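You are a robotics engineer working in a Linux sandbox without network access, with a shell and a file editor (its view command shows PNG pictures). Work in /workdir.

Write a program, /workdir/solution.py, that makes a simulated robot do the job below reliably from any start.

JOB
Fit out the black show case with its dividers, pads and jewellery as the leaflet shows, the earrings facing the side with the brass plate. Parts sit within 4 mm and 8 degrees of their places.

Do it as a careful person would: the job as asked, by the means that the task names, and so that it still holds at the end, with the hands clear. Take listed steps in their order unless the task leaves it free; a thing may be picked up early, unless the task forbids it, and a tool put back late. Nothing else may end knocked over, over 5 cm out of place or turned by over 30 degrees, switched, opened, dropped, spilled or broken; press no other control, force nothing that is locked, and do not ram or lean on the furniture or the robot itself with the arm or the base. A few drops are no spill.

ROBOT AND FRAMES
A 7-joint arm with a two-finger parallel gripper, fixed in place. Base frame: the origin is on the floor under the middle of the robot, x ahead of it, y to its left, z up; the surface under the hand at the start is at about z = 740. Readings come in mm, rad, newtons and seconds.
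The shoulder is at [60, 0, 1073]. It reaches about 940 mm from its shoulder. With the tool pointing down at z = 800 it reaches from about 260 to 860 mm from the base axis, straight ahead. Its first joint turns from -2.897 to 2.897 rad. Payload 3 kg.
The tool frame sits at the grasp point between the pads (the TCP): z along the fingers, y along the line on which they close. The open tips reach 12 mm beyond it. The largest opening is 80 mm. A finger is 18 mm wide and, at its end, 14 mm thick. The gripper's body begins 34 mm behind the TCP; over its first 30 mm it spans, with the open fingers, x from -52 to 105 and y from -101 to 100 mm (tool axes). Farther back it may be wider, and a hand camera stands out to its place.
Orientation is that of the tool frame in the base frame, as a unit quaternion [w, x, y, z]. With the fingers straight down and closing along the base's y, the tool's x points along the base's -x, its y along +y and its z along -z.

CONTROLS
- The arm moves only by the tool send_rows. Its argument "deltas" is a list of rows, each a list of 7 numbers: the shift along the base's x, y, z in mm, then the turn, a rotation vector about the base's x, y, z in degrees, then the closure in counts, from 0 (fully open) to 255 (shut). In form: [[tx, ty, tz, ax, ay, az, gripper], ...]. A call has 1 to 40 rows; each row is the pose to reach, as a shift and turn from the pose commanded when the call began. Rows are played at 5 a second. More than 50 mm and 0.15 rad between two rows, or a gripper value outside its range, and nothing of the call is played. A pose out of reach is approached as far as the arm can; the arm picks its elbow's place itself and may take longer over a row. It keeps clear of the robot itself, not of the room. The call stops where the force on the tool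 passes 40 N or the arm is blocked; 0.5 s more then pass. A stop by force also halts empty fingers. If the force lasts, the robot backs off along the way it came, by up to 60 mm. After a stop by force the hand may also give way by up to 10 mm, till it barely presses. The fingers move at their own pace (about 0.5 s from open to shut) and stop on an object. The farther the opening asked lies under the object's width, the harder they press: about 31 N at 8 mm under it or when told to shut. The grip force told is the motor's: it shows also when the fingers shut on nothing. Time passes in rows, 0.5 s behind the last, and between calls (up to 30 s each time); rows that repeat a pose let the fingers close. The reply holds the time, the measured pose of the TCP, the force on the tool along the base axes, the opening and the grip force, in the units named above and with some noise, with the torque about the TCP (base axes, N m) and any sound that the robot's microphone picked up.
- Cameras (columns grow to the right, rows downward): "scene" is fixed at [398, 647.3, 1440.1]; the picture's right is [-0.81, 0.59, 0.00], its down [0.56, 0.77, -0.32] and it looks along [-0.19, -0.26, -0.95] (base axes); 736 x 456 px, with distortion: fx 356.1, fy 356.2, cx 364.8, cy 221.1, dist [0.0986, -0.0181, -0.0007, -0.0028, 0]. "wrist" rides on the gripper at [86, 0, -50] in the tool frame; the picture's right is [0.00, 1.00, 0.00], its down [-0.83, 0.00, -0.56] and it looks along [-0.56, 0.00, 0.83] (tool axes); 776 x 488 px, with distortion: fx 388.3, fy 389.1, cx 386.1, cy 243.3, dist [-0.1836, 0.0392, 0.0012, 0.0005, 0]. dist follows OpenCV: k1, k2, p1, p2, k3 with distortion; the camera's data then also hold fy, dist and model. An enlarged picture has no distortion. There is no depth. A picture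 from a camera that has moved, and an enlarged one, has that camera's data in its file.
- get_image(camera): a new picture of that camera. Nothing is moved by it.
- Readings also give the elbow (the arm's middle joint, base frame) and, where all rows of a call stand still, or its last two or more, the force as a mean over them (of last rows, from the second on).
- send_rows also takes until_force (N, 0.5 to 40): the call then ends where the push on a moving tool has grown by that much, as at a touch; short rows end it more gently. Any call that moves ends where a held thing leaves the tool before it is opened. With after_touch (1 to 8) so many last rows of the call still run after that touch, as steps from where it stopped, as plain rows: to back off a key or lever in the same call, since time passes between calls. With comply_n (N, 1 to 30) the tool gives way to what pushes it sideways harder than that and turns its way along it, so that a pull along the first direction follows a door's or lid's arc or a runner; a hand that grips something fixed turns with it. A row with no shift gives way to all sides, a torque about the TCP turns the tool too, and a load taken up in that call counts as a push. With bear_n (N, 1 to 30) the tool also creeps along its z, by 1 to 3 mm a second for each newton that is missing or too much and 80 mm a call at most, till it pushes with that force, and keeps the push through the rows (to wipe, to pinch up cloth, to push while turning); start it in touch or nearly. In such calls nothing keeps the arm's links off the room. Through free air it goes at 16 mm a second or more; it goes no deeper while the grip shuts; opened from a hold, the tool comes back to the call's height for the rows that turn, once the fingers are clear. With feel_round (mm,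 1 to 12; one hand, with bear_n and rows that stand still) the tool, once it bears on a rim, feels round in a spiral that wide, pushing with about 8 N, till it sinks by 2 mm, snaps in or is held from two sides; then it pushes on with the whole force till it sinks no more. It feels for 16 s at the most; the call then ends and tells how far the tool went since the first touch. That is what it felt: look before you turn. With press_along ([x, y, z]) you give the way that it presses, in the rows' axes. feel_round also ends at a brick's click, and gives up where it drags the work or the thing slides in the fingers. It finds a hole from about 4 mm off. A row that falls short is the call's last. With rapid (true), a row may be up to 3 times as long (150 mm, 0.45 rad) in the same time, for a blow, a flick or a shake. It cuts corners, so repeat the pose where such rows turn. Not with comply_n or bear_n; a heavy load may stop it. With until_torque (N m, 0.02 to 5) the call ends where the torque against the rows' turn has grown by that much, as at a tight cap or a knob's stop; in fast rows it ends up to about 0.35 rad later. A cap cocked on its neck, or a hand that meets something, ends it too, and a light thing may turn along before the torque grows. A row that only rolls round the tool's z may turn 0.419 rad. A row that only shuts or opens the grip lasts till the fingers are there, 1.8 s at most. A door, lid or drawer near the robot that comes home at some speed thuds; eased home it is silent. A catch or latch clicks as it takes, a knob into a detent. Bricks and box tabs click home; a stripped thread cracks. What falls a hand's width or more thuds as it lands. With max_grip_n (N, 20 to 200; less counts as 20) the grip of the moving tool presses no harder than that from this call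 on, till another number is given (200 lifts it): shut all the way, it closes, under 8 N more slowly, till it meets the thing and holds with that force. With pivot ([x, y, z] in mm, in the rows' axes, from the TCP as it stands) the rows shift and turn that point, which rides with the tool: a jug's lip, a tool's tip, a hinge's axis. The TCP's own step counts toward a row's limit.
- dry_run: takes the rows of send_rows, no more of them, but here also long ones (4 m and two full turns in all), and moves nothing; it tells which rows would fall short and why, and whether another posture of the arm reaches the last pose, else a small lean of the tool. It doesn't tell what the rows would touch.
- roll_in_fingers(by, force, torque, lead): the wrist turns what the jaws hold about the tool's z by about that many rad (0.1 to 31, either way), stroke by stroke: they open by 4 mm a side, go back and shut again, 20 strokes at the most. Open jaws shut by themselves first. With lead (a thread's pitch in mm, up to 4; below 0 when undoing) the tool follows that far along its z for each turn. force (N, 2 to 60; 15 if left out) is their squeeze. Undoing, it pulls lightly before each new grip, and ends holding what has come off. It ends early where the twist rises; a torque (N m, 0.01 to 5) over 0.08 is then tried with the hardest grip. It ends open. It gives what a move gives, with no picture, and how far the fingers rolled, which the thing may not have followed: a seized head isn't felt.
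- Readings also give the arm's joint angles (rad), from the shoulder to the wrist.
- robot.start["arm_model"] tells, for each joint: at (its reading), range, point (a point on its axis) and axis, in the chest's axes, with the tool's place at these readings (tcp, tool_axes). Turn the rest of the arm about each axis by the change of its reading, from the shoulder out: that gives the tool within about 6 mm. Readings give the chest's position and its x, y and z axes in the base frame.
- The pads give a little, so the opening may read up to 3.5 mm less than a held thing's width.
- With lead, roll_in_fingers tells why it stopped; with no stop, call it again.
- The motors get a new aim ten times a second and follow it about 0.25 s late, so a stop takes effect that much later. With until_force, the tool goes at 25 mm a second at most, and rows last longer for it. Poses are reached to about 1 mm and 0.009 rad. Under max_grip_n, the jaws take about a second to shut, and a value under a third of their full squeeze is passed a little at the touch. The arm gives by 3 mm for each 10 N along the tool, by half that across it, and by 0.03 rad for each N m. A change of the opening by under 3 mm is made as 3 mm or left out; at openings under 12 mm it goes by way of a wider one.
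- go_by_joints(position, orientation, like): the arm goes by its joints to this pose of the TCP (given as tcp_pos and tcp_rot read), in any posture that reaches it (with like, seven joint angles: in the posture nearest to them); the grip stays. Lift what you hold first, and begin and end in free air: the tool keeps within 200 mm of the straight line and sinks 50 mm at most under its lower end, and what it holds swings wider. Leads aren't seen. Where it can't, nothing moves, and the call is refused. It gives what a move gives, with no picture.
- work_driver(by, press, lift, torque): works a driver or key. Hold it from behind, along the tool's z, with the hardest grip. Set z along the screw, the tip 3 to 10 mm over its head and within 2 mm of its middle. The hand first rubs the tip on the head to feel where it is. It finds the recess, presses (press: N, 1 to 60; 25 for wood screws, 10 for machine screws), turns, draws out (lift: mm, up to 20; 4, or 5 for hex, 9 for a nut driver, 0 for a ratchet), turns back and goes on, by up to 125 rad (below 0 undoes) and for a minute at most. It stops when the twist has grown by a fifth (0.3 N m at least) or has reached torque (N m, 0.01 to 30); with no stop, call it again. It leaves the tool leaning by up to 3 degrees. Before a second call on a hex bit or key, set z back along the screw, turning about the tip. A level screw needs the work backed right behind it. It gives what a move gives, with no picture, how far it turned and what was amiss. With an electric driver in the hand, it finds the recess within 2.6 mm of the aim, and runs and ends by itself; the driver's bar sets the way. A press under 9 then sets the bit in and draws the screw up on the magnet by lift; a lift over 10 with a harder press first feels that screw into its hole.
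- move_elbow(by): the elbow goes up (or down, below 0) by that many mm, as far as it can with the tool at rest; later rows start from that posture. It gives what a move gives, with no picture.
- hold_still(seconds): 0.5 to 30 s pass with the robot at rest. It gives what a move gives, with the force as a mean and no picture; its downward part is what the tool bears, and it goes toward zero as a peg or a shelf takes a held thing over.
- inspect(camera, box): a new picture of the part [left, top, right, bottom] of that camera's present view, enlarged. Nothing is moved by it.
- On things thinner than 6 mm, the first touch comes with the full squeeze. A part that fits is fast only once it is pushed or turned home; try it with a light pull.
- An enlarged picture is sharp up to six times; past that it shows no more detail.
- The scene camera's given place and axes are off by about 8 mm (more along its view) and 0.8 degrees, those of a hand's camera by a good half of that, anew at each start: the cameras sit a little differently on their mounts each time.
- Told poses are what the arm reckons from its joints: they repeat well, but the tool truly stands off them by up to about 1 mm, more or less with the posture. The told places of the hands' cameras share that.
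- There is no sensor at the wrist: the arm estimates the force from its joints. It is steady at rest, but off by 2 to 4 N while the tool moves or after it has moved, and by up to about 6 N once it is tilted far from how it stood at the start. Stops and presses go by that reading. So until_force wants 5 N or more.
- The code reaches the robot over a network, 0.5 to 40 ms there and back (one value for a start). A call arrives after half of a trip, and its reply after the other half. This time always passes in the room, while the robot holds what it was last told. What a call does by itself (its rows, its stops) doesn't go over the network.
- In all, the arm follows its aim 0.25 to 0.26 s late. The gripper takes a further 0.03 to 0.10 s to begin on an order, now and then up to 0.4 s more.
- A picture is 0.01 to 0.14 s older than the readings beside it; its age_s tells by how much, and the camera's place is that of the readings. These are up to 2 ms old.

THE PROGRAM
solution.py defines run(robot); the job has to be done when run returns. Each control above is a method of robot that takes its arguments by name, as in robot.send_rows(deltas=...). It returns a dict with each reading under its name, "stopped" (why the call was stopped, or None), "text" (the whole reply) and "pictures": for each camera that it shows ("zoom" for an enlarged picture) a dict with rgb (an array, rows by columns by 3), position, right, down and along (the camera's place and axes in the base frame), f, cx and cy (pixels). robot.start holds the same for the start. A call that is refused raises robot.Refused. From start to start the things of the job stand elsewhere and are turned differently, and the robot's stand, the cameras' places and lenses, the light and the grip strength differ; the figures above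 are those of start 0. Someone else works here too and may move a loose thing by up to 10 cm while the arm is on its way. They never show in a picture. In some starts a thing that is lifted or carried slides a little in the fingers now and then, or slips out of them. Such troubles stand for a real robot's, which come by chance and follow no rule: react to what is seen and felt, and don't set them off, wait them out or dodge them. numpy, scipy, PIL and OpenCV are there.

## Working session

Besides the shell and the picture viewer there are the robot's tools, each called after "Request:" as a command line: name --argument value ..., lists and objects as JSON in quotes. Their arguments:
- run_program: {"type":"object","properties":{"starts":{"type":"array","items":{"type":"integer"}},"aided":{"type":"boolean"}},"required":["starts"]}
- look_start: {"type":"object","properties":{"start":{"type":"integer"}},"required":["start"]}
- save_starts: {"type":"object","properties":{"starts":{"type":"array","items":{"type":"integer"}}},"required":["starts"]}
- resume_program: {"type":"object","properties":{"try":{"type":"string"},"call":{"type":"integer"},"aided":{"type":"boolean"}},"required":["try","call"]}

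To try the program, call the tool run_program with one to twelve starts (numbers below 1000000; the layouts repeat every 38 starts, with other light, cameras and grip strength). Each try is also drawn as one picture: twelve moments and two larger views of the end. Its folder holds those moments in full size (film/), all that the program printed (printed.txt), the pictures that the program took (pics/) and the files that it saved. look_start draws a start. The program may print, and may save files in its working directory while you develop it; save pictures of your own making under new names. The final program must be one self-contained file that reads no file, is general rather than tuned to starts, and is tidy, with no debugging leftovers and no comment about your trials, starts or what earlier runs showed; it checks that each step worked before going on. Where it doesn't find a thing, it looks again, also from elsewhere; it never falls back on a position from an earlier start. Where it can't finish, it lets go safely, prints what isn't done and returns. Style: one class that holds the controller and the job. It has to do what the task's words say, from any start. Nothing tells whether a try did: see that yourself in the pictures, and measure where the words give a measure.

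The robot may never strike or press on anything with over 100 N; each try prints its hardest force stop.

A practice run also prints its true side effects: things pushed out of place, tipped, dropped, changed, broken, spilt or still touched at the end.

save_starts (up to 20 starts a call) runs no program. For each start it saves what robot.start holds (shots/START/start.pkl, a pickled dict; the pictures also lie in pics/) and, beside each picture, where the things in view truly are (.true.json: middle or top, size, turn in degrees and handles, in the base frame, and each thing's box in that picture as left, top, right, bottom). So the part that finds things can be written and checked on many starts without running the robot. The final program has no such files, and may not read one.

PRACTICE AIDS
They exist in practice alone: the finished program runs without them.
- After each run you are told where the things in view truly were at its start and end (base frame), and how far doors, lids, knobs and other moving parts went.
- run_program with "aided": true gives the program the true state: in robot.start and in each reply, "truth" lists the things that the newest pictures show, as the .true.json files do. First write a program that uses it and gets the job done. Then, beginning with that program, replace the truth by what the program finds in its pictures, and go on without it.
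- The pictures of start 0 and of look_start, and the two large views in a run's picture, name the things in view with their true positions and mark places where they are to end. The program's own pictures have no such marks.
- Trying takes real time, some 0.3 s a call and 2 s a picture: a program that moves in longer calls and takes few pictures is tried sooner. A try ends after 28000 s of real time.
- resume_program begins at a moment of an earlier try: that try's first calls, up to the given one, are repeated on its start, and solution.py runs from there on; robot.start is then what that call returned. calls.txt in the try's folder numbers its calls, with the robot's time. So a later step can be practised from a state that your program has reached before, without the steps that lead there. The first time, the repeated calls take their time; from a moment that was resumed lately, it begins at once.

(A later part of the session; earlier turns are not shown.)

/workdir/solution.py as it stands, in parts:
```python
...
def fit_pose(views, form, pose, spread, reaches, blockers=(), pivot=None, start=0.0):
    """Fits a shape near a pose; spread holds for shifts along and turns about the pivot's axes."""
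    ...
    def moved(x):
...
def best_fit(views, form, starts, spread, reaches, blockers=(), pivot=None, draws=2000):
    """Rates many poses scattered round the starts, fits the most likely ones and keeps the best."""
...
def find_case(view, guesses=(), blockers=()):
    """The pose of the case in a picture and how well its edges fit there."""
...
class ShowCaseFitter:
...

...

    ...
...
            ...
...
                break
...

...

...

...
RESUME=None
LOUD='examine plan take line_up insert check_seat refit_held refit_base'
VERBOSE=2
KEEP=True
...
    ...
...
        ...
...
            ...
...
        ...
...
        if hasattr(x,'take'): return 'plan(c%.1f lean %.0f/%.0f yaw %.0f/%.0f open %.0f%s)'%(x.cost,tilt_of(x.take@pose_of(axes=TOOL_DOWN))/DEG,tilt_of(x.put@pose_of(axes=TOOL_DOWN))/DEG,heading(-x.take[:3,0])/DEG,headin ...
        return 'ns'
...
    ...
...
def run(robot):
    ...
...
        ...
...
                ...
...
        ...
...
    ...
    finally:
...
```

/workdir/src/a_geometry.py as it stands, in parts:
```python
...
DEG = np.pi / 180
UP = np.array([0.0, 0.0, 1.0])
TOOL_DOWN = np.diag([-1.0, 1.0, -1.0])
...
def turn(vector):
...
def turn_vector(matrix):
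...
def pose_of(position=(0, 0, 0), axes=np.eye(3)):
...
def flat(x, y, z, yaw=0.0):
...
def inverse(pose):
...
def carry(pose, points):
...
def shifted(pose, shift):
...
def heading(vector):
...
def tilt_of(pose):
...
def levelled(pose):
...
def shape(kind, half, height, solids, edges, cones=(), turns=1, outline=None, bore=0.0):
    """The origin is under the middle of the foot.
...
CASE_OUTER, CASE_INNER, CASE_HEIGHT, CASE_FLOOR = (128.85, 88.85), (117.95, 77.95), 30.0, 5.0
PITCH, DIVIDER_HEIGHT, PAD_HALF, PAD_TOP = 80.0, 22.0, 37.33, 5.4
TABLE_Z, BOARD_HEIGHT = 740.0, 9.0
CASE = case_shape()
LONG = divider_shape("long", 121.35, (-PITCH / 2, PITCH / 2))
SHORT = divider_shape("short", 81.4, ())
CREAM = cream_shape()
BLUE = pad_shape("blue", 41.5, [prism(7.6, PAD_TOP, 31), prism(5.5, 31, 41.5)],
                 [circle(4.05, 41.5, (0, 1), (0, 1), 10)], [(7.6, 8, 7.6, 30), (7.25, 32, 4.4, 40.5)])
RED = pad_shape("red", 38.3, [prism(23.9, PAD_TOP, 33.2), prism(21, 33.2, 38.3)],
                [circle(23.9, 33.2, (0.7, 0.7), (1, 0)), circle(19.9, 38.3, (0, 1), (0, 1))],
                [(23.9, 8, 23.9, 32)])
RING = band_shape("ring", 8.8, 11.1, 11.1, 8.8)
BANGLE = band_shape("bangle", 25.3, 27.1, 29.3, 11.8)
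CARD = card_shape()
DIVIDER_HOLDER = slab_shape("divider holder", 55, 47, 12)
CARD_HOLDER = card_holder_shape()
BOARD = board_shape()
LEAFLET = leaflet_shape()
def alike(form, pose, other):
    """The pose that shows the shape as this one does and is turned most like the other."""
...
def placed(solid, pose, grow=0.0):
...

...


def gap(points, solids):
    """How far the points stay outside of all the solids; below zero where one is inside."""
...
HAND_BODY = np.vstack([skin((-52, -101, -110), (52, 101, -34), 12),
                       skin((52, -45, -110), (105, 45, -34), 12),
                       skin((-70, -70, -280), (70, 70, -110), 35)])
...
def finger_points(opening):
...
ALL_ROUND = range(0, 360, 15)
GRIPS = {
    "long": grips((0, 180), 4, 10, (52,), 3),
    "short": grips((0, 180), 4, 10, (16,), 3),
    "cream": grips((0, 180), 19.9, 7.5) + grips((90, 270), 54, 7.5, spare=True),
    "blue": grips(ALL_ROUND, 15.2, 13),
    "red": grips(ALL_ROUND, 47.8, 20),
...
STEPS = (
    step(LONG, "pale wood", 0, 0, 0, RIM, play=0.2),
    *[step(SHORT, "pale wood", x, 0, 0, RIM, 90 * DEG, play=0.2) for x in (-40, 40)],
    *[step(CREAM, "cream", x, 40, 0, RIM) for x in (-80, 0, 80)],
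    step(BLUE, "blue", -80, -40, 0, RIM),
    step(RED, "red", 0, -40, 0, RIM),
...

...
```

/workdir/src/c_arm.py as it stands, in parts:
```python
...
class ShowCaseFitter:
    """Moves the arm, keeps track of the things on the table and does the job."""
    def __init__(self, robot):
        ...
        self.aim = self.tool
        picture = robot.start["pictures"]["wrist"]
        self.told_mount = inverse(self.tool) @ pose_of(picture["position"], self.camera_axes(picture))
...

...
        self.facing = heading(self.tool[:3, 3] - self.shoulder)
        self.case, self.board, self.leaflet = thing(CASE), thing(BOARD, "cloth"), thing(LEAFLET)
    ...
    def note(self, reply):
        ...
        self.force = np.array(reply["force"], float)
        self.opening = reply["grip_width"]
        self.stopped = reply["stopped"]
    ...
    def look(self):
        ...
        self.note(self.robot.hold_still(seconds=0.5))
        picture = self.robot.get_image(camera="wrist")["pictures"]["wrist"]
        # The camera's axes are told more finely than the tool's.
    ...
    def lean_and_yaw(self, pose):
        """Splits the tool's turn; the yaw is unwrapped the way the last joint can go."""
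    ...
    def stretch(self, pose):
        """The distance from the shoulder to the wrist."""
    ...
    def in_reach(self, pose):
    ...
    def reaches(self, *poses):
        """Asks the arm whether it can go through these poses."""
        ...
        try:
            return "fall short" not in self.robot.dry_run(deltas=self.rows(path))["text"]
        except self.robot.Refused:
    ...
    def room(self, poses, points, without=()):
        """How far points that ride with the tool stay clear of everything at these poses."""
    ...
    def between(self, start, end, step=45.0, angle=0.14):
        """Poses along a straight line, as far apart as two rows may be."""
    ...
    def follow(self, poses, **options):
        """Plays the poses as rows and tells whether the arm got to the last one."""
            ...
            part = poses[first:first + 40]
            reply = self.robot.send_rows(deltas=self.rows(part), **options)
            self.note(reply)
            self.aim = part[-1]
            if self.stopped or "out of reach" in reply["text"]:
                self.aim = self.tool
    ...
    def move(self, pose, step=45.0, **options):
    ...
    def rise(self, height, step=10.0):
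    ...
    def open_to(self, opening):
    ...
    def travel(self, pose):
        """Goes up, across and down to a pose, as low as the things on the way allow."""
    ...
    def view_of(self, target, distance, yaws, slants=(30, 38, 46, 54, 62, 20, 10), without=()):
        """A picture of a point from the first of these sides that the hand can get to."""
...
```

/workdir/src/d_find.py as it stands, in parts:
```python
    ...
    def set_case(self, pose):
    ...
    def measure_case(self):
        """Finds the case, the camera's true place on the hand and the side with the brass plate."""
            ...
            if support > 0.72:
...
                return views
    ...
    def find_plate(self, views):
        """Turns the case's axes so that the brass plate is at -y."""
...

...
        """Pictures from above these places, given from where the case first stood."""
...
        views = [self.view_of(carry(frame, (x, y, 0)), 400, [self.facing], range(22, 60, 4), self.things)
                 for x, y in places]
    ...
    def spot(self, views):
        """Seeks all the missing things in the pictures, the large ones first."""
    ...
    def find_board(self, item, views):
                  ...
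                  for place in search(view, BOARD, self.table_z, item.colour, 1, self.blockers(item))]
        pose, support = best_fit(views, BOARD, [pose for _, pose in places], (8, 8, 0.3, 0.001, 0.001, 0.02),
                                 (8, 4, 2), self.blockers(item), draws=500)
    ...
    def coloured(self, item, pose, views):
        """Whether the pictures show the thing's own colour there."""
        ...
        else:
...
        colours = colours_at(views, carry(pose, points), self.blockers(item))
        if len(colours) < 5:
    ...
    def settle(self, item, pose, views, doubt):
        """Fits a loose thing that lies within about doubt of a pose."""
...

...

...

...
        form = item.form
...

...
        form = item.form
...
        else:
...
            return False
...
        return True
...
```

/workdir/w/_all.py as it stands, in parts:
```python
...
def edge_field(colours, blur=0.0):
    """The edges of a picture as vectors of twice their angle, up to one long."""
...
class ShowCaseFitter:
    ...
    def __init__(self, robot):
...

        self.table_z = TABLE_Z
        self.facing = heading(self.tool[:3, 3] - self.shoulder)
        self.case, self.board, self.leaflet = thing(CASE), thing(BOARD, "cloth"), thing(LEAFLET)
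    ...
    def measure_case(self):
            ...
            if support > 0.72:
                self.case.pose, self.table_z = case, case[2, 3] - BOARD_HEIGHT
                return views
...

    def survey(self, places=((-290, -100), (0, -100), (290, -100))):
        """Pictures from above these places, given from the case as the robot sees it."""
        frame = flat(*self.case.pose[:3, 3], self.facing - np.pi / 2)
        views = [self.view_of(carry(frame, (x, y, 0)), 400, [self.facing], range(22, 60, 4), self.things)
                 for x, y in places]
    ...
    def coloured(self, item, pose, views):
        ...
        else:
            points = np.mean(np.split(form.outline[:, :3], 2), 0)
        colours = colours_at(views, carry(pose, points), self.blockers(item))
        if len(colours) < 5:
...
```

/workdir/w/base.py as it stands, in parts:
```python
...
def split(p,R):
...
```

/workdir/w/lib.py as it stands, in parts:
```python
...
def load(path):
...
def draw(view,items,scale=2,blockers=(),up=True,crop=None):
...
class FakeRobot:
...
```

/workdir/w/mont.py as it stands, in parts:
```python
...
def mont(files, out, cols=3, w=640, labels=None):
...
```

```bash
cd /workdir; df -h /workdir | tail -1; python - <<'EOF'
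s=open('src/d_find.py').read()
s=s.replace('''            points = np.mean(np.split(form.outline[:, :3], 2), 0)
''','''            rim, bore = np.split(form.outline[:, :3], 2)
            points = np.vstack([(rim + bore) / 2, bore - 3 * UP])
''')
s+='''
    def seek(self, item, last=None):
        """Looks for a missing thing: where it last was, all over the board, then round the board."""
        if last is not None:
            view = self.view_of(last[:3, 3], 380, [self.facing], range(22, 60, 4), self.things)
            self.spot([] if view is None else [view])
        for places in (SURVEY, WIDER_SURVEY):
            if item.pose is None:
                self.spot(self.survey(places))
        return item.pose is not None

    def lose(self, item):
        """Forgets where a thing is; with a divider or a card, its holder is in doubt too."""
        for holder, forms in ((self.divider_holder, (LONG, SHORT)), (self.card_holder, (CARD,))):
            if item is holder or any(item.form is form for form in forms):
                for other in self.things:
                    if other is holder or other.seat is None and any(other.form is form for form in forms):
                        other.pose = None
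        item.pose = item.seat = None

    def close_view(self, item):
        """A picture of a thing from near by; dividers and cards are seen from their sides."""
        form = item.form
        yaws = self.facing + np.array([0, -30, 30, -60, 60, 90]) * DEG
        slants = (30, 38, 46, 54, 62, 20)
        if form.half[1] < 3:
            across = heading(alike(LONG, item.pose, flat(0, 0, 0, self.facing - np.pi / 2))[:3, 1])
            yaws, slants = across + np.array([0, -25, 25, 180, -50, 50]) * DEG, (46, 54, 62, 38, 30)
        return self.view_of(carry(item.pose, (0, 0, form.height / 2)), 150 + 1.1 * form.half.max(), yaws, slants, [item])

    def refit(self, item, views, doubt):
        """Measures a thing anew and tells whether it is still about where it was."""
        form = item.form
        if form.half[1] < 3:
            spread = (doubt, doubt / 2, 1, 0.05, 0.005, doubt / 2 / form.half[0])
            pose, support = best_fit(views, form, [item.pose], spread, (8, 4, 2), self.blockers(item))
        else:
            pose, support = self.settle(item, item.pose, views, doubt)
        if support < 0.45 or not self.coloured(item, pose, views[:1]):
            return False
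        item.pose = pose
        return True

    def examine(self, item):
        """Measures a thing from near by, seeking it anew if it has gone. Returns the picture."""
        last = None
        for _ in range(3):
            if item.pose is None and not self.seek(item, last):
                return None
            view = self.close_view(item)
            if view is not None and self.refit(item, [view], 4):
                return view
            last = item.pose
            self.lose(item)
        return None

    def held_solids(self, view):
        return [placed(solid, view.tool @ self.hold, 1.0) for solid in self.held.form.solids] if self.held else []

    def refit_case(self, view, doubt):
        """Measures the case, with the dividers that are in it, and tells whether it was there."""
        dividers = [part for part in self.parts if part.seat is not None and part.form.half[1] == 2]
        form = joined(CASE, [(part.form, part.seat) for part in dividers])
        blockers = self.solids([self.case, self.board, *dividers], 0.5) + self.held_solids(view)
        pose, support = best_fit([view], form, [self.case.pose], (doubt, doubt, 0.5, 0.001, 0.001, doubt / 130),
                                 (4 + doubt, 4, 2), blockers, draws=int(400 * doubt))
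        if support > 0.5:
            self.set_case(pose)
        return support > 0.5

    def seek_case(self):
        """Finds the case again after it has been moved."""
        for shift in (0, -150, 150):
            target = carry(self.case.pose, (shift, 0, CASE_HEIGHT))
            view = self.view_of(target, 400, [self.facing], range(22, 60, 4), self.things)
            if view is not None:
                pose, support = find_case(view, [self.case.pose], self.held_solids(view))
                if support > 0.6:
                    self.set_case(alike(CASE, flat(*pose[:2, 3], self.case.pose[2, 3], heading(pose[:3, 0])), self.case.pose))
                    return self.refit_case(view, 4)
        return False
'''
s=s.replace("def survey(self, places=((-290, -100), (0, -100), (290, -100))):","def survey(self, places):")
s=s.replace('''        frame = flat(*self.case.pose[:3, 3], self.facing - np.pi / 2)
''','''        frame = flat(*self.middle, self.facing - np.pi / 2)
''').replace("self.case.pose, self.table_z = case, case[2, 3] - BOARD_HEIGHT","self.case.pose, self.middle, self.table_z = case, case[:3, 3], case[2, 3] - BOARD_HEIGHT")
s=s.replace("given from the case as the robot sees it","given from where the case first stood")
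open('src/d_find.py','w').write(s)
s=open('src/c_arm.py').read()
s=s.replace("        self.table_z = TABLE_Z\n","        self.table_z, self.middle = TABLE_Z, None\n")
open('src/c_arm.py','w').write(s)
s=open('src/a_geometry.py').read()
s=s.replace('''def gap(points''','''def joined(form, others):
    """A shape together with others, each given with its pose in the first one's axes."""
    edges, solids = [form.edges], list(form.solids)
    for other, pose in others:
        turned = (other.edges.reshape(-1, 4, 3) @ pose[:3, :3].T).reshape(-1, 12)
        turned[:, :3] += pose[:3, 3]
        edges.append(turned[other.edges[:, 2] == other.height])
        solids += [placed(solid, pose) for solid in other.solids]
    return shape(form.kind, form.half, form.height, solids, edges)


def gap(points''')
s+='''
# Where the camera is aimed to see the whole board, given from the case as the robot sees it.
SURVEY = ((-290, -100), (0, -100), (290, -100))
WIDER_SURVEY = ((420, 30), (140, -190), (-140, -190), (-420, 30), (0, 20))
'''
open('src/a_geometry.py','w').write(s)
EOF
cat > src/e_job.py <<'EOF'

    # ------------------------------------------------------------ choosing a grip

    def stance(self, item):
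        """The pose in which the jaws take a thing: they set a leaning card or divider upright."""
        return levelled(item.pose) if item.form.half[1] < 3 else item.pose

    def strain(self, pose):
        """What it costs the arm to work at a pose."""
        if not (self.in_reach(pose) and self.in_reach(shifted(pose, 70 * UP))):
            return np.inf
        lean, yaw = self.lean_and_yaw(pose)
        return ((np.linalg.norm(lean) / (16 * DEG)) ** 2 + max(0.0, self.stretch(pose) - 685) ** 2 / 300
                + 0.1 * abs(yaw - heading(pose[:3, 3] - self.shoulder) - 0.5) ** 2)

    def squeeze(self, pose, opening, without):
        """What it costs that the hand comes near other things on its way down to a pose."""
        way = [shifted(pose, height * UP) for height in (0, 4, 22, 45)]
        fingers = finger_points(opening)
        floor, beside = self.room(way[:1], fingers, without), self.room(way[1:], fingers, without)
        body = self.room(way, HAND_BODY, without) if floor > 0.6 and beside > 1.5 else 0
        return max(0.0, 5.5 - beside) ** 2 / 3 + max(0.0, 16 - body) ** 2 / 25 if body > 6 else np.inf

    def plan(self, item, goals, spare=False, along=()):
        """The best grip that serves both where a thing is and at one of the goals."""
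        known, stance, options = {}, self.stance(item), []

        def rated(rate, pose, *more):
            key = (rate.__name__, (np.round(pose, 3) + 0.0).tobytes(), more[:1])
            if key not in known:
                known[key] = rate(pose, *more)
            return known[key]

        for grip, goal in product(GRIPS[item.form.kind], goals):
            take, put = stance @ grip.pose, goal @ grip.pose
            cost = grip.cost + rated(self.strain, take) + rated(self.strain, put)
            if cost < np.inf and spare >= grip.spare:
                options.append((cost + 0.1 * (2 - take[:3, 0] @ put[:3, 0]), grip, goal))
        plans, least = [], np.inf
        for cost, grip, goal in sorted(options, key=lambda option: option[0]):
            if cost > least + 1 and len(plans) > 3:
                break
            take, put = stance @ grip.pose, goal @ grip.pose
            extra, opening = min((rated(self.squeeze, take, grip.width + 2 * play, [item]) + 1.5 - play / 4,
                                  grip.width + 2 * play) for play in (6, 3.5))
            if extra < np.inf:
                cost += extra + rated(self.squeeze, put, grip.width + 5, [item, *along])
                if cost < np.inf:
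                    least = min(least, cost)
                    plans.append(SimpleNamespace(cost=cost, grip=grip, goal=goal, take=take, put=put,
                                                 opening=opening + (8 if item.form is CARD else 0)))
        for plan in sorted(plans, key=lambda plan: plan.cost)[:12]:
            high_take, high_put = shifted(plan.take, 70 * UP), shifted(plan.put, 70 * UP)
            if self.reaches(high_take, plan.take, high_take, high_put, plan.put):
                return plan
        return None

    # ------------------------------------------------------------ taking and putting

    def take(self, item, plan, view):
        """Grips a thing that the view has just shown."""
        self.open_to(plan.opening)
        if not self.travel(shifted(plan.take, 42 * UP)):
            return False
        near = self.look()
        if not (self.is_there(item, near) and self.refit(item, [view, near], 1.5)):
            return False
        if not self.move(self.stance(item) @ plan.grip.pose, 5, until_force=7):
            self.rise(40)
            return False
        self.open_to(0)
        if abs(self.opening + 1 - plan.grip.width) > 4.5:
            self.let_go(plan.opening)
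            return False
        self.held, self.hold = item, inverse(plan.grip.pose)
        return True

    def is_there(self, item, view):
        spread = (1.5, 1.5, 1.5, 0.02, 0.02, 0.02)
        return fit_pose([view], item.form, item.pose, spread, (6, 4, 2), self.blockers(item))[1] > 0.4

    def let_go(self, opening):
        """Opens a little and goes straight up."""
        if self.held:
            self.held.pose, self.held = self.tool @ self.hold, None
        self.open_to(opening)
        self.rise(45)

    def refit_held(self, view, doubt):
        """Measures how the thing sits in the fingers and tells whether it is still there."""
        form = self.held.form
        spin = 0.04 * doubt if form.turns == 4 else 0.01
        spread = (doubt, 0.6, doubt, 0.012, 0.025 * doubt, spin)
        pose, support = best_fit([view], form, [view.tool @ self.hold], spread, (8, 4, 2), (), view.tool,
                                 int(500 * doubt))
        if support > 0.4:
            self.hold = inverse(view.tool) @ pose
        return support > 0.4

    def refit_base(self, view, step, doubt):
        """Measures what a part goes into or onto, and returns the pose of the part's seat."""
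        if not self.refit_case(view, doubt) and (doubt > 2 or step.seat[2, 3] == CASE_FLOOR):
            return None
        if step.seat[2, 3] == CASE_FLOOR:
            return self.case.pose @ step.seat
        pad = next(part for part in self.parts if part.seat is not None and part.form.half[0] == PAD_HALF
                   and np.hypot(*(part.seat - step.seat)[:2, 3]) < 10)
        pose, support = fit_pose([view], pad.form, pad.pose, (0.7, 0.7, 0.5, 0.003, 0.003, 0.01), (4, 3, 2),
                                 self.blockers(pad) + self.held_solids(view))
        return alike(pad.form, pose if support > 0.45 else pad.pose, self.case.pose) @ flat(0, 0, step.seat[2, 3] - CASE_FLOOR)

    def line_up(self, step, goal):
        """Brings the held part to just above the mouth of its seat, measuring both together."""
        item, height = self.held, step.mouth + 4
        spun = inverse(self.case.pose @ step.seat) @ goal
        corners = np.array([(x, y, 0) for x, y in product(*zip(-item.form.half, item.form.half))])
        if not self.travel(shifted(goal, (height + 32) * UP) @ inverse(self.hold)):
            return None
        for attempt in range(7):
            view = self.look()
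            if not (self.refit_held(view, 1.5) or self.refit_held(view, 8)):
                return None
            seat = self.refit_base(view, step, 4 if attempt == 0 else 1)
            if seat is None:
                return None
            now = view.tool @ self.hold
            wanted = shifted(levelled(seat @ spun), height * UP)
            if not item.form.turns:
                wanted = alike(item.form, wanted, now)
            miss = carry(wanted, corners) - carry(now, corners)
            if np.abs(miss[:, :2]).max() < step.play + 0.05 * attempt and np.abs(miss[:, 2]).max() < 1.2:
                break
            # The joints stick; come in the same way each time, so that the arm's error repeats.
            aim = wanted @ inverse(now) @ (self.aim if attempt else view.tool)
            aside = pose_of(aim[:3, 3] + turn(UP * heading(aim[:3, 3])) @ (1.5, 2.5, 5), turn(UP * 0.03) @ aim[:3, :3])
            if not self.follow(self.between(self.aim, aside, 10) + [aside] + [shifted(aim, k * UP) for k in (3, 1.5, 0)]):
                return None
        return levelled(seat @ spun)

    def insert(self, step, seat):
        """Lowers the lined-up part and tells how far it has stayed above its seat."""
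        def height():
            return (self.tool @ self.hold)[2, 3] - seat[2, 3]

        start, end = height(), step.drop if step.drop else -1.0
        levels = np.r_[np.arange(start - 1.3, step.mouth - 3, -1.3), np.arange(step.mouth - 3, end + 3, -3), end + 2, end + 1, end]
        self.follow([shifted(self.aim, (level - start) * UP) for level in levels], until_force=6)
        return height() - step.drop

    def check_seat(self, item, step):
        """Looks at a part that has been put in; tells how far off it is, in mm and rad."""
        view = self.close_view(item)
        if view is None or not (self.refit_case(view, 3) or self.seek_case()):
            return None
        goal = alike(item.form, self.case.pose @ step.seat, item.pose)
        tips = np.minimum(2 / item.form.half[::-1], 0.05)
        pose, support = best_fit([view], item.form, [goal, item.pose], (1.5, 1.5, 2, *tips, 0.02), (6, 4, 2),
                                 self.blockers(item))
        if support < 0.4:
            return None
        item.pose = pose
        middle = (0, 0, item.form.height / 2)
        return (np.linalg.norm(carry(pose, middle) - carry(goal, middle)),
                np.linalg.norm(turn_vector(inverse(goal) @ alike(item.form, pose, goal))))

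    # ------------------------------------------------------------ the job

    def choose(self, step):
        """The nearest of the loose parts that suit a step."""
        parts = [part for part in self.parts
                 if part.form is step.form and part.colour == step.colour and part.seat is None]
        return min(parts, key=lambda part: np.inf if part.pose is None
                   else np.hypot(*(part.pose[:3, 3] - self.shoulder)[:2]))

    def goals(self, step):
        count = step.form.turns or len(ALL_ROUND)
        seat = shifted(self.case.pose @ step.seat, step.drop * UP)
        return [seat @ flat(0, 0, 0, 2 * np.pi * k / count) for k in range(count)]

    def fit_part(self, step):
        item = self.choose(step)
        for _ in range(3):
            view = self.examine(item)
            if view is None:
                return False
            plan = self.plan(item, self.goals(step))
            if plan is None:
                return False
            if not self.take(item, plan, view):
                continue
            self.rise(14, 3)
            seat = self.line_up(step, shifted(plan.goal, -step.drop * UP))
            if seat is None:
                return False
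            self.insert(step, seat)
            self.let_go(plan.grip.width + 5)
            off = self.check_seat(item, step)
            if off is not None and off[0] < 3.3 and off[1] < 6.5 * DEG:
                item.seat = inverse(self.case.pose) @ item.pose
                if item.form.half[1] == 2:
                    item.seat = alike(item.form, step.seat, item.seat)
                return True
            return False
        return False

    def prepare(self):
        views = self.measure_case()
        if not views:
            return False
        self.spot(self.survey(SURVEY))
        return self.board.pose is not None and self.find_plate(views)

    def do_job(self, first=0):
        for step in STEPS[first:]:
            if not self.fit_part(step):
                return False
        return True
EOF
cat > w/dev.py <<'EOF'


# ======== development harness
import pickle,base64,time,traceback
np.set_printoptions(precision=2,suppress=True,linewidth=200)
class Counting:
    def __init__(s,robot,n0): s.r=robot; s.start=robot.start; s.Refused=robot.Refused; s.n=n0; s.t=robot.start.get('t',0); s.pic=0; s.truth=robot.start.get('truth')
    def __getattr__(s,k):
        f=getattr(s.r,k)
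        def g(**kw):
            s.n+=1; r=f(**kw); s.t=r.get('t',s.t)
            if k=='get_image': s.pic+=1; s.truth=r.get('truth')
            if k=='send_rows' and (r['stopped'] or 'out of reach' in r['text']): print('   ! call',s.n,'stopped:',r['stopped'],'F',r['force'],'' if r['stopped'] else r['text'][:300])
            if k=='send_rows' and ('sound' in r['text'] or 'thud' in r['text'] or 'click' in r['text']): print('   ! sound',s.n,[l for l in r['text'].split('\n') if 'sound' in l or 'thud' in l or 'click' in l])
            if k=='dry_run' and 'fall short' in r['text'] and VERBOSE>1: print('   dry',r['text'][:200])
            return r
        return g
def state_of(s):
    return dict(mount=s.mount,told=s.told_mount,aim=s.aim,grip=s.grip,table_z=s.table_z,middle=s.middle,facing=s.facing,poses=[(x.pose,x.seat) for x in s.things],held=None if s.held is None else [x is s.held for x in s.things].index(True),hold=s.hold,home=s.holder_home)
def set_state(s,d):
    s.mount,s.told_mount,s.aim,s.grip,s.table_z,s.middle,s.facing,s.hold,s.holder_home=[d[k] for k in 'mount told aim grip table_z middle facing hold home'.split()]
    for x,(p,q) in zip(s.things,d['poses']): x.pose,x.seat=p,q
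    s.held=None if d['held'] is None else s.things[d['held']]
def brief(x):
    if isinstance(x,SimpleNamespace):
        if hasattr(x,'name'): return x.name
        if hasattr(x,'image'): return 'view%d'%x.n
        if hasattr(x,'mouth'): return '%s/%s'%(x.form.kind,x.colour)
        if hasattr(x,'take'): return 'plan(c%.1f lean %.0f/%.0f yaw %.0f/%.0f open %.0f%s)'%(x.cost,tilt_of(x.take@pose_of(axes=TOOL_DOWN))/DEG,tilt_of(x.put@pose_of(axes=TOOL_DOWN))/DEG,heading(-x.take[:3,0])/DEG,heading(-x.put[:3,0])/DEG,x.opening,' spare'*x.grip.spare)
        return 'ns'
    if isinstance(x,np.ndarray) and x.shape==(4,4): return 'P(%.1f %.1f %.1f y%.2f t%.1f)'%(*x[:3,3],heading(x[:3,0])/DEG,tilt_of(x)/DEG)
    if isinstance(x,(list,tuple)): return '['+','.join(brief(y) for y in x[:4])+']'
    if isinstance(x,(float,np.floating)): return '%.3g'%x
    return str(x)
def run(robot):
    R=Counting(robot,RESUME[0] if RESUME else 0)
    if RESUME:
        R.start=dict(pickle.loads(base64.b64decode(RESUME[3])),**{k:robot.start[k] for k in ('tcp_pos','tcp_rot','force','grip_width','stopped')})
    s=ShowCaseFitter(R); LOG={'views':[],'fits':[],'steps':{}}; t0=time.time(); sup=[]
    if RESUME: set_state(s,pickle.loads(base64.b64decode(RESUME[2])))
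    look=s.look
    def lk():
        v=look(); v.n=len(LOG['views']); LOG['views'].append(dict(call=R.n,truth=R.truth,state=state_of(s),jpg=cv2.imencode('.png',(v.image[...,::-1]*255+.5).astype(np.uint8))[1] if KEEP else None,**{k:getattr(v,k) for k in ('tool','camera','focal','centre','dist','fingers')})); return v
    s.look=lk
    bf=globals()['best_fit']
    def bfit(views,form,*a,**k):
        r=bf(views,form,*a,**k); LOG['fits'].append(([v.n for v in views],form.kind,r[0],r[1])); sup.append('%s:%.2f'%(form.kind[:4],r[1])); return r
    globals()['best_fit']=bfit
    def wrap(name,always):
        f=getattr(s,name)
        def g(*a,**k):
            if name=='fit_part':
                i=[x is a[0] for x in STEPS].index(True); LOG['steps'].setdefault(i,(R.n,state_of(s))); print('== step',i,brief(a[0]),'call',R.n,'t %.0f real %.0f'%(R.t,time.time()-t0))
            n=len(sup); r=f(*a,**k)
            if always or r is None or r is False:
                extra=''
                if name=='refit_held': extra=brief(pose_of(axes=TOOL_DOWN)@s.hold)
                if name=='take': extra='open %.1f'%s.opening
                if name=='insert': extra='F %s'%s.force
                print('  ',name,*[brief(x) for x in a if not isinstance(x,list)][:2],'->',brief(r),' '.join(sup[n:][-6:]),extra,'v%d'%(len(LOG['views'])-1))
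            return r
        g.__name__=name; setattr(s,name,g)
    for name in LOUD.split():
        if hasattr(s,name): wrap(name,True)
    for name in 'fit_part travel view_of refit refit_case refit_held refit_base is_there examine seek seek_case take plan line_up'.split():
        if name not in LOUD.split(): wrap(name,False)
    s.dev=lambda *a: print('     ',*[brief(x) if not (isinstance(x,np.ndarray) and x.shape!=(4,4)) else str(x.ravel()) for x in a])
    try: main(s,RESUME[1] if RESUME else None)
    except Exception: traceback.print_exc(file=__import__('sys').stdout)
    finally:
        print('end t %.0f real %.0f'%(R.t,time.time()-t0))
        LOG['start']={k:(v if k!='pictures' else {'wrist':{a:b for a,b in v['wrist'].items() if a!='rgb'}}) for k,v in R.start.items() if k not in ('text','truth')}
        pickle.dump(LOG,open('log.pkl','wb'))
EOF
cat > w/build.py <<'EOF'
import sys,glob,pickle,base64,argparse
a=argparse.ArgumentParser(); a.add_argument('--resume',nargs=2); a.add_argument('--loud',default='examine plan take line_up insert check_seat'); a.add_argument('--main',default='w/main.py'); a.add_argument('--final',action='store_true'); a.add_argument('-v',type=int,default=1); a.add_argument('--nokeep',action='store_true')
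a=a.parse_args()
src=''.join(open(f).read() for f in sorted(glob.glob('/workdir/src/*.py')))
if not a.final:
    res=None
    if a.resume:
        L=pickle.load(open(f'/workdir/runs/{a.resume[0]}/log.pkl','rb')); i=int(a.resume[1]); n,st=L['steps'][i]
        res=(n,i,base64.b64encode(pickle.dumps(st)).decode(),base64.b64encode(pickle.dumps(L['start'])).decode()); print('resume',a.resume[0],'call',n)
    src+=f'\nRESUME={res!r}\nLOUD={a.loud!r}\nVERBOSE={a.v}\nKEEP={not a.nokeep}\n'+open('/workdir/w/dev.py').read()+open('/workdir/'+a.main).read()
compile(src,'solution.py','exec'); open('/workdir/solution.py','w').write(src)
EOF
cat > w/main.py <<'EOF'
def main(s,first):
    if first is None:
        print('prepare',s.prepare(),[x.name for x in s.things if x.pose is None])
    s.do_job(first or 0)
EOF
sed -i 's/^            if np.abs(miss\[:, :2\]).max() < step.play/            self.dev("miss", (miss @ wanted[:3, :3])[[0, 3]], self.force)\n&/' src/e_job.py
python w/build.py --loud "examine plan take line_up insert check_seat refit_held refit_base" -v 2
```

```text
/dev/vda        252G  2.5G   79G   3% /
```

Request:
run_program --starts '[2]' --aided true

```text
start 2: the program ran to its end; ended at 151 s after 102 calls; force stops 0; side effects: none; picture: runs/012_start2/film.png
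truly, at the start (base frame, mm): black show case middle [558.0, 7.0, 764.0], turned -90.0 degrees; long divider middle [418.0, 8.0, 765.0], turned -90.0 degrees; short divider middle [383.0, 8.0, 765.0], turned -90.0 degrees; short divider middle [348.0, 8.0, 765.0], turned -90.0 degrees; cream slotted pad middle [615.0, 204.0, 758.0], turned 149.0 degrees; pink earring card middle [602.0, -358.0, 785.0], turned -90.0 degrees; cream slotted pad middle [605.0, 317.0, 758.0], turned -90.0 degrees; black earring card middle [603.0, -188.0, 785.0], turned -90.0 degrees; cream slotted pad middle [483.0, 219.0, 758.0], turned -91.0 degrees; teal earring card middle [602.0, -273.0, 785.0], turned -90.0 degrees; blue finger pad middle [480.0, 393.0, 770.0], turned 177.0 degrees; gold band ring middle [372.0, 199.0, 753.0], turned -101.0 degrees; narrow gold bangle middle [335.0, 302.0, 755.0], turned 78.0 degrees; blue finger pad middle [468.0, -172.0, 770.0], turned 2.0 degrees; silver band ring middle [534.0, -249.0, 753.0], turned -104.0 degrees; narrow silver bangle middle [395.0, -322.0, 755.0], turned 38.0 degrees
truly, at the end (base frame, mm): black show case middle [558.0, 7.0, 764.0], turned -90.0 degrees; long divider middle [558.0, 8.0, 766.0], turned -90.0 degrees; short divider middle [383.0, 8.0, 765.0], turned -90.0 degrees; short divider middle [348.0, 8.0, 765.0], turned -90.0 degrees; cream slotted pad middle [615.0, 204.0, 758.0], turned 149.0 degrees; pink earring card middle [602.0, -358.0, 785.0], turned -90.0 degrees; cream slotted pad middle [605.0, 317.0, 758.0], turned -90.0 degrees; black earring card middle [603.0, -188.0, 785.0], turned -90.0 degrees; cream slotted pad middle [483.0, 219.0, 758.0], turned -91.0 degrees; teal earring card middle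 [602.0, -273.0, 785.0], turned -90.0 degrees; blue finger pad middle [480.0, 393.0, 770.0], turned 177.0 degrees; gold band ring middle [372.0, 199.0, 753.0], turned -101.0 degrees; narrow gold bangle middle [335.0, 302.0, 755.0], turned 78.0 degrees; blue finger pad middle [468.0, -172.0, 770.0], turned 2.0 degrees; silver band ring middle [534.0, -249.0, 753.0], turned -104.0 degrees; narrow silver bangle middle [395.0, -322.0, 755.0], turned 38.0 degrees
prepare False ['cloth board', 'leaflet', 'wood divider holder', 'wood card holder', 'pale wood long', 'pale wood short', 'pale wood short', 'cream', 'cream', 'cream', 'blue', 'red', 'blue', 'silver bangle', 'gold ring', 'gold bangle', 'silver ring', 'black card', 'teal card', 'pink card']
== step 0 long/pale wood call 36 t 46 real 35
   examine pale wood long -> view17 bang:0.54 bang:0.57 ring:0.54 ring:0.60 ring:0.54 long:0.92  v17
   plan pale wood long -> plan(c0.5 lean 0/0 yaw 89/89 open 16)   v17
   take pale wood long plan(c0.5 lean 0/0 yaw 89/89 open 16) -> True long:0.92 open 3.1 v18
   refit_held view19 1.5 -> True long:0.72 P(51.1 -0.2 -21.8 y-0.25 t0.4) v19
   refit_base view19 long/pale wood -> P(558.2 6.5 753.0 y89.27 t0.1) case:0.88  v19
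      miss [  0.79  -1.2  -32.82   0.79  -0.6  -31.28] [-0.7 -0.8  1.5]
   refit_held view20 1.5 -> True long:0.90 P(51.1 -0.3 -20.8 y-0.30 t0.3) v20
   refit_base view20 long/pale wood -> P(558.8 6.6 753.4 y89.29 t0.2) case:0.77  v20
      miss [-0.02 -0.98  0.78 -0.01 -1.26 -1.49] [ 0.4 -0.7  2.5]
   refit_held view21 1.5 -> True long:0.90 P(51.1 -0.3 -20.7 y-0.29 t0.3) v21
   refit_base view21 long/pale wood -> P(558.1 6.7 753.3 y89.32 t0.2) case:0.80  v21
      miss [ 0.35  0.38 -0.51  0.34  0.68 -0.59] [-0.3  0.   1.3]
   refit_held view22 1.5 -> True long:0.90 P(51.1 -0.3 -20.7 y-0.29 t0.3) v22
   refit_base view22 long/pale wood -> P(558.2 6.8 753.0 y89.31 t0.2) case:0.78  v22
      miss [-0.44 -0.16 -0.22 -0.44 -0.02 -0.27] [0.  0.7 1.4]
   refit_held view23 1.5 -> True long:0.92 P(51.1 -0.3 -20.9 y-0.30 t0.1) v23
   refit_base view23 long/pale wood -> P(558.3 6.7 753.0 y89.35 t0.2) case:0.74  v23
      miss [0.13 0.21 0.2  0.13 0.37 0.9 ] [0.2 0.3 1.4]
   line_up long/pale wood P(558.4 7.0 753.1 y89.33 t0.0) -> P(558.3 6.7 753.0 y89.35 t0.0) long:0.90 case:0.80 long:0.90 case:0.78 long:0.92 case:0.74  v23
   ! call 96 stopped: stopped in row 14: the force on the tool changed by as much as was asked; the commanded pose now lies on the row's line, as far along as the tool got F [-0.4, -1.0, 2.7] 
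   insert long/pale wood P(558.3 6.7 753.0 y89.35 t0.0) -> 2.91  F [-0.4 -1.   2.7] v23
   check_seat pale wood long long/pale wood -> [3.87,0.025] case:0.93 long:0.96  v24
   fit_part long/pale wood -> False long:0.90 case:0.78 long:0.92 case:0.74 case:0.93 long:0.96  v24
end t 150 real 147
```

```bash
cd /workdir; cat >> w/lib.py <<'EOF'
FORMS={f.kind:f for f in (CASE,LONG,SHORT,CREAM,BLUE,RED,RING,BANGLE,CARD,DIVIDER_HOLDER,CARD_HOLDER,BOARD,LEAFLET)}
class Log:
    def __init__(s,run):
        s.d=pickle.load(open(f'/workdir/runs/{run}/log.pkl','rb')); s.c={}
    def view(s,n):
        if n not in s.c:
            r=s.d['views'][n]; im=cv2.imdecode(r['jpg'],1)[...,::-1].astype(np.float32)/255
            s.c[n]=SimpleNamespace(image=im,field=edge_field(im,.8),places={},n=n,**{k:r[k] for k in ('tool','camera','focal','centre','dist','fingers')})
        return s.c[n]
    def fits(s,n): return [(FORMS[k],p,su) for vs,k,p,su in s.d['fits'] if vs[-1]==n]
    def fitter(s,n):
        f=ShowCaseFitter(FakeRobot()); d=s.d['views'][n]['state']
        f.mount,f.told_mount,f.aim,f.grip,f.table_z,f.middle,f.facing,f.hold,f.holder_home=[d[k] for k in 'mount told aim grip table_z middle facing hold home'.split()]
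        for x,(p,q) in zip(f.things,d['poses']): x.pose,x.seat=p,q
        f.held=None if d['held'] is None else f.things[d['held']]; f.tool=s.d['views'][n]['tool']; f.dev=lambda *a:None
        return f
    def show(s,n,scale=1,crop=None,kinds=None):
        cols=[(0,255,0),(0,0,255),(255,255,0),(255,0,255)]
        F=[f for f in s.fits(n) if kinds is None or f[0].kind in kinds]
        return draw(s.view(n),[(f,p,cols[i%4]) for i,(f,p,su) in enumerate(F)],scale,crop=crop)
EOF
cat > w/show.py <<'EOF'
import sys; sys.path.insert(0,'/workdir/w')
from lib import *
L=Log(sys.argv[1]); ns=[int(x) for x in sys.argv[2].split(',')]; cols=int(sys.argv[3]) if len(sys.argv)>3 else 2; w=int(sys.argv[4]) if len(sys.argv)>4 else 776
mont([L.show(n,1) for n in ns],'/workdir/w/m.png',cols,w,ns)
EOF
python - <<'EOF'
import sys; sys.path.insert(0,'/workdir/w')
from lib import *
L=Log('012_start2')
for vs,k,p,su in L.d['fits']:
    if k in('case','board','leaflet') and vs[-1]<18: print(vs,k,p[:3,3],round(heading(p[:3,0])/DEG,1),round(su,2))
print([ (i,v['call'],v['tool'][:3,3].round()) for i,v in enumerate(L.d['views'][:18])])
EOF
python w/show.py 012_start2 6,7,23,24
```

```text
[0] case [557.92   8.03 746.37] 89.8 0.94
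[1] case [559.07   6.7  746.75] 89.8 0.91
[2] case [559.51   7.4  746.73] 89.8 0.94
[3] case [557.8    7.52 746.59] -90.2 0.83
[4] case [558.14   6.5  746.32] -90.2 0.8
[5] case [558.22   8.15 745.91] 89.7 0.86
[6, 7, 8] board [493.55   7.09 738.8 ] 89.6 0.59
[9, 10, 11] board [491.37   6.9  738.76] 89.3 0.58
[12, 13, 14, 15, 16] board [493.53   7.42 739.17] -90.6 0.67
[12, 13, 14, 15, 16] leaflet [763.19  14.18 738.73] -90.7 0.66
[12, 13, 14, 15, 16] leaflet [763.31  14.25 738.62] -90.7 0.66
[(0, 4, array([ 465.,  -86., 1148.])), (1, 8, array([559.,  17., 948.])), (2, 12, array([482.,   9., 930.])), (3, 16, array([557.,  -2., 947.])), (4, 20, array([538.,  11., 947.])), (5, 24, array([ 518.,    9., 1072.])), (6, 28, array([ 415.,  300., 1061.])), (7, 32, array([ 414.,   10., 1061.])), (8, 36, array([ 413., -280., 1062.])), (9, 40, array([ 415.,  299., 1061.])), (10, 44, array([ 414.,    9., 1061.])), (11, 48, array([ 413., -281., 1062.])), (12, 52, array([ 542., -410., 1061.])), (13, 56, array([ 323., -130., 1061.])), (14, 60, array([ 324.,  150., 1061.])), (15, 64, array([ 545.,  428., 1061.])), (16, 68, array([ 534.,    9., 1061.])), (17, 72, array([382.,  10., 962.]))]
```

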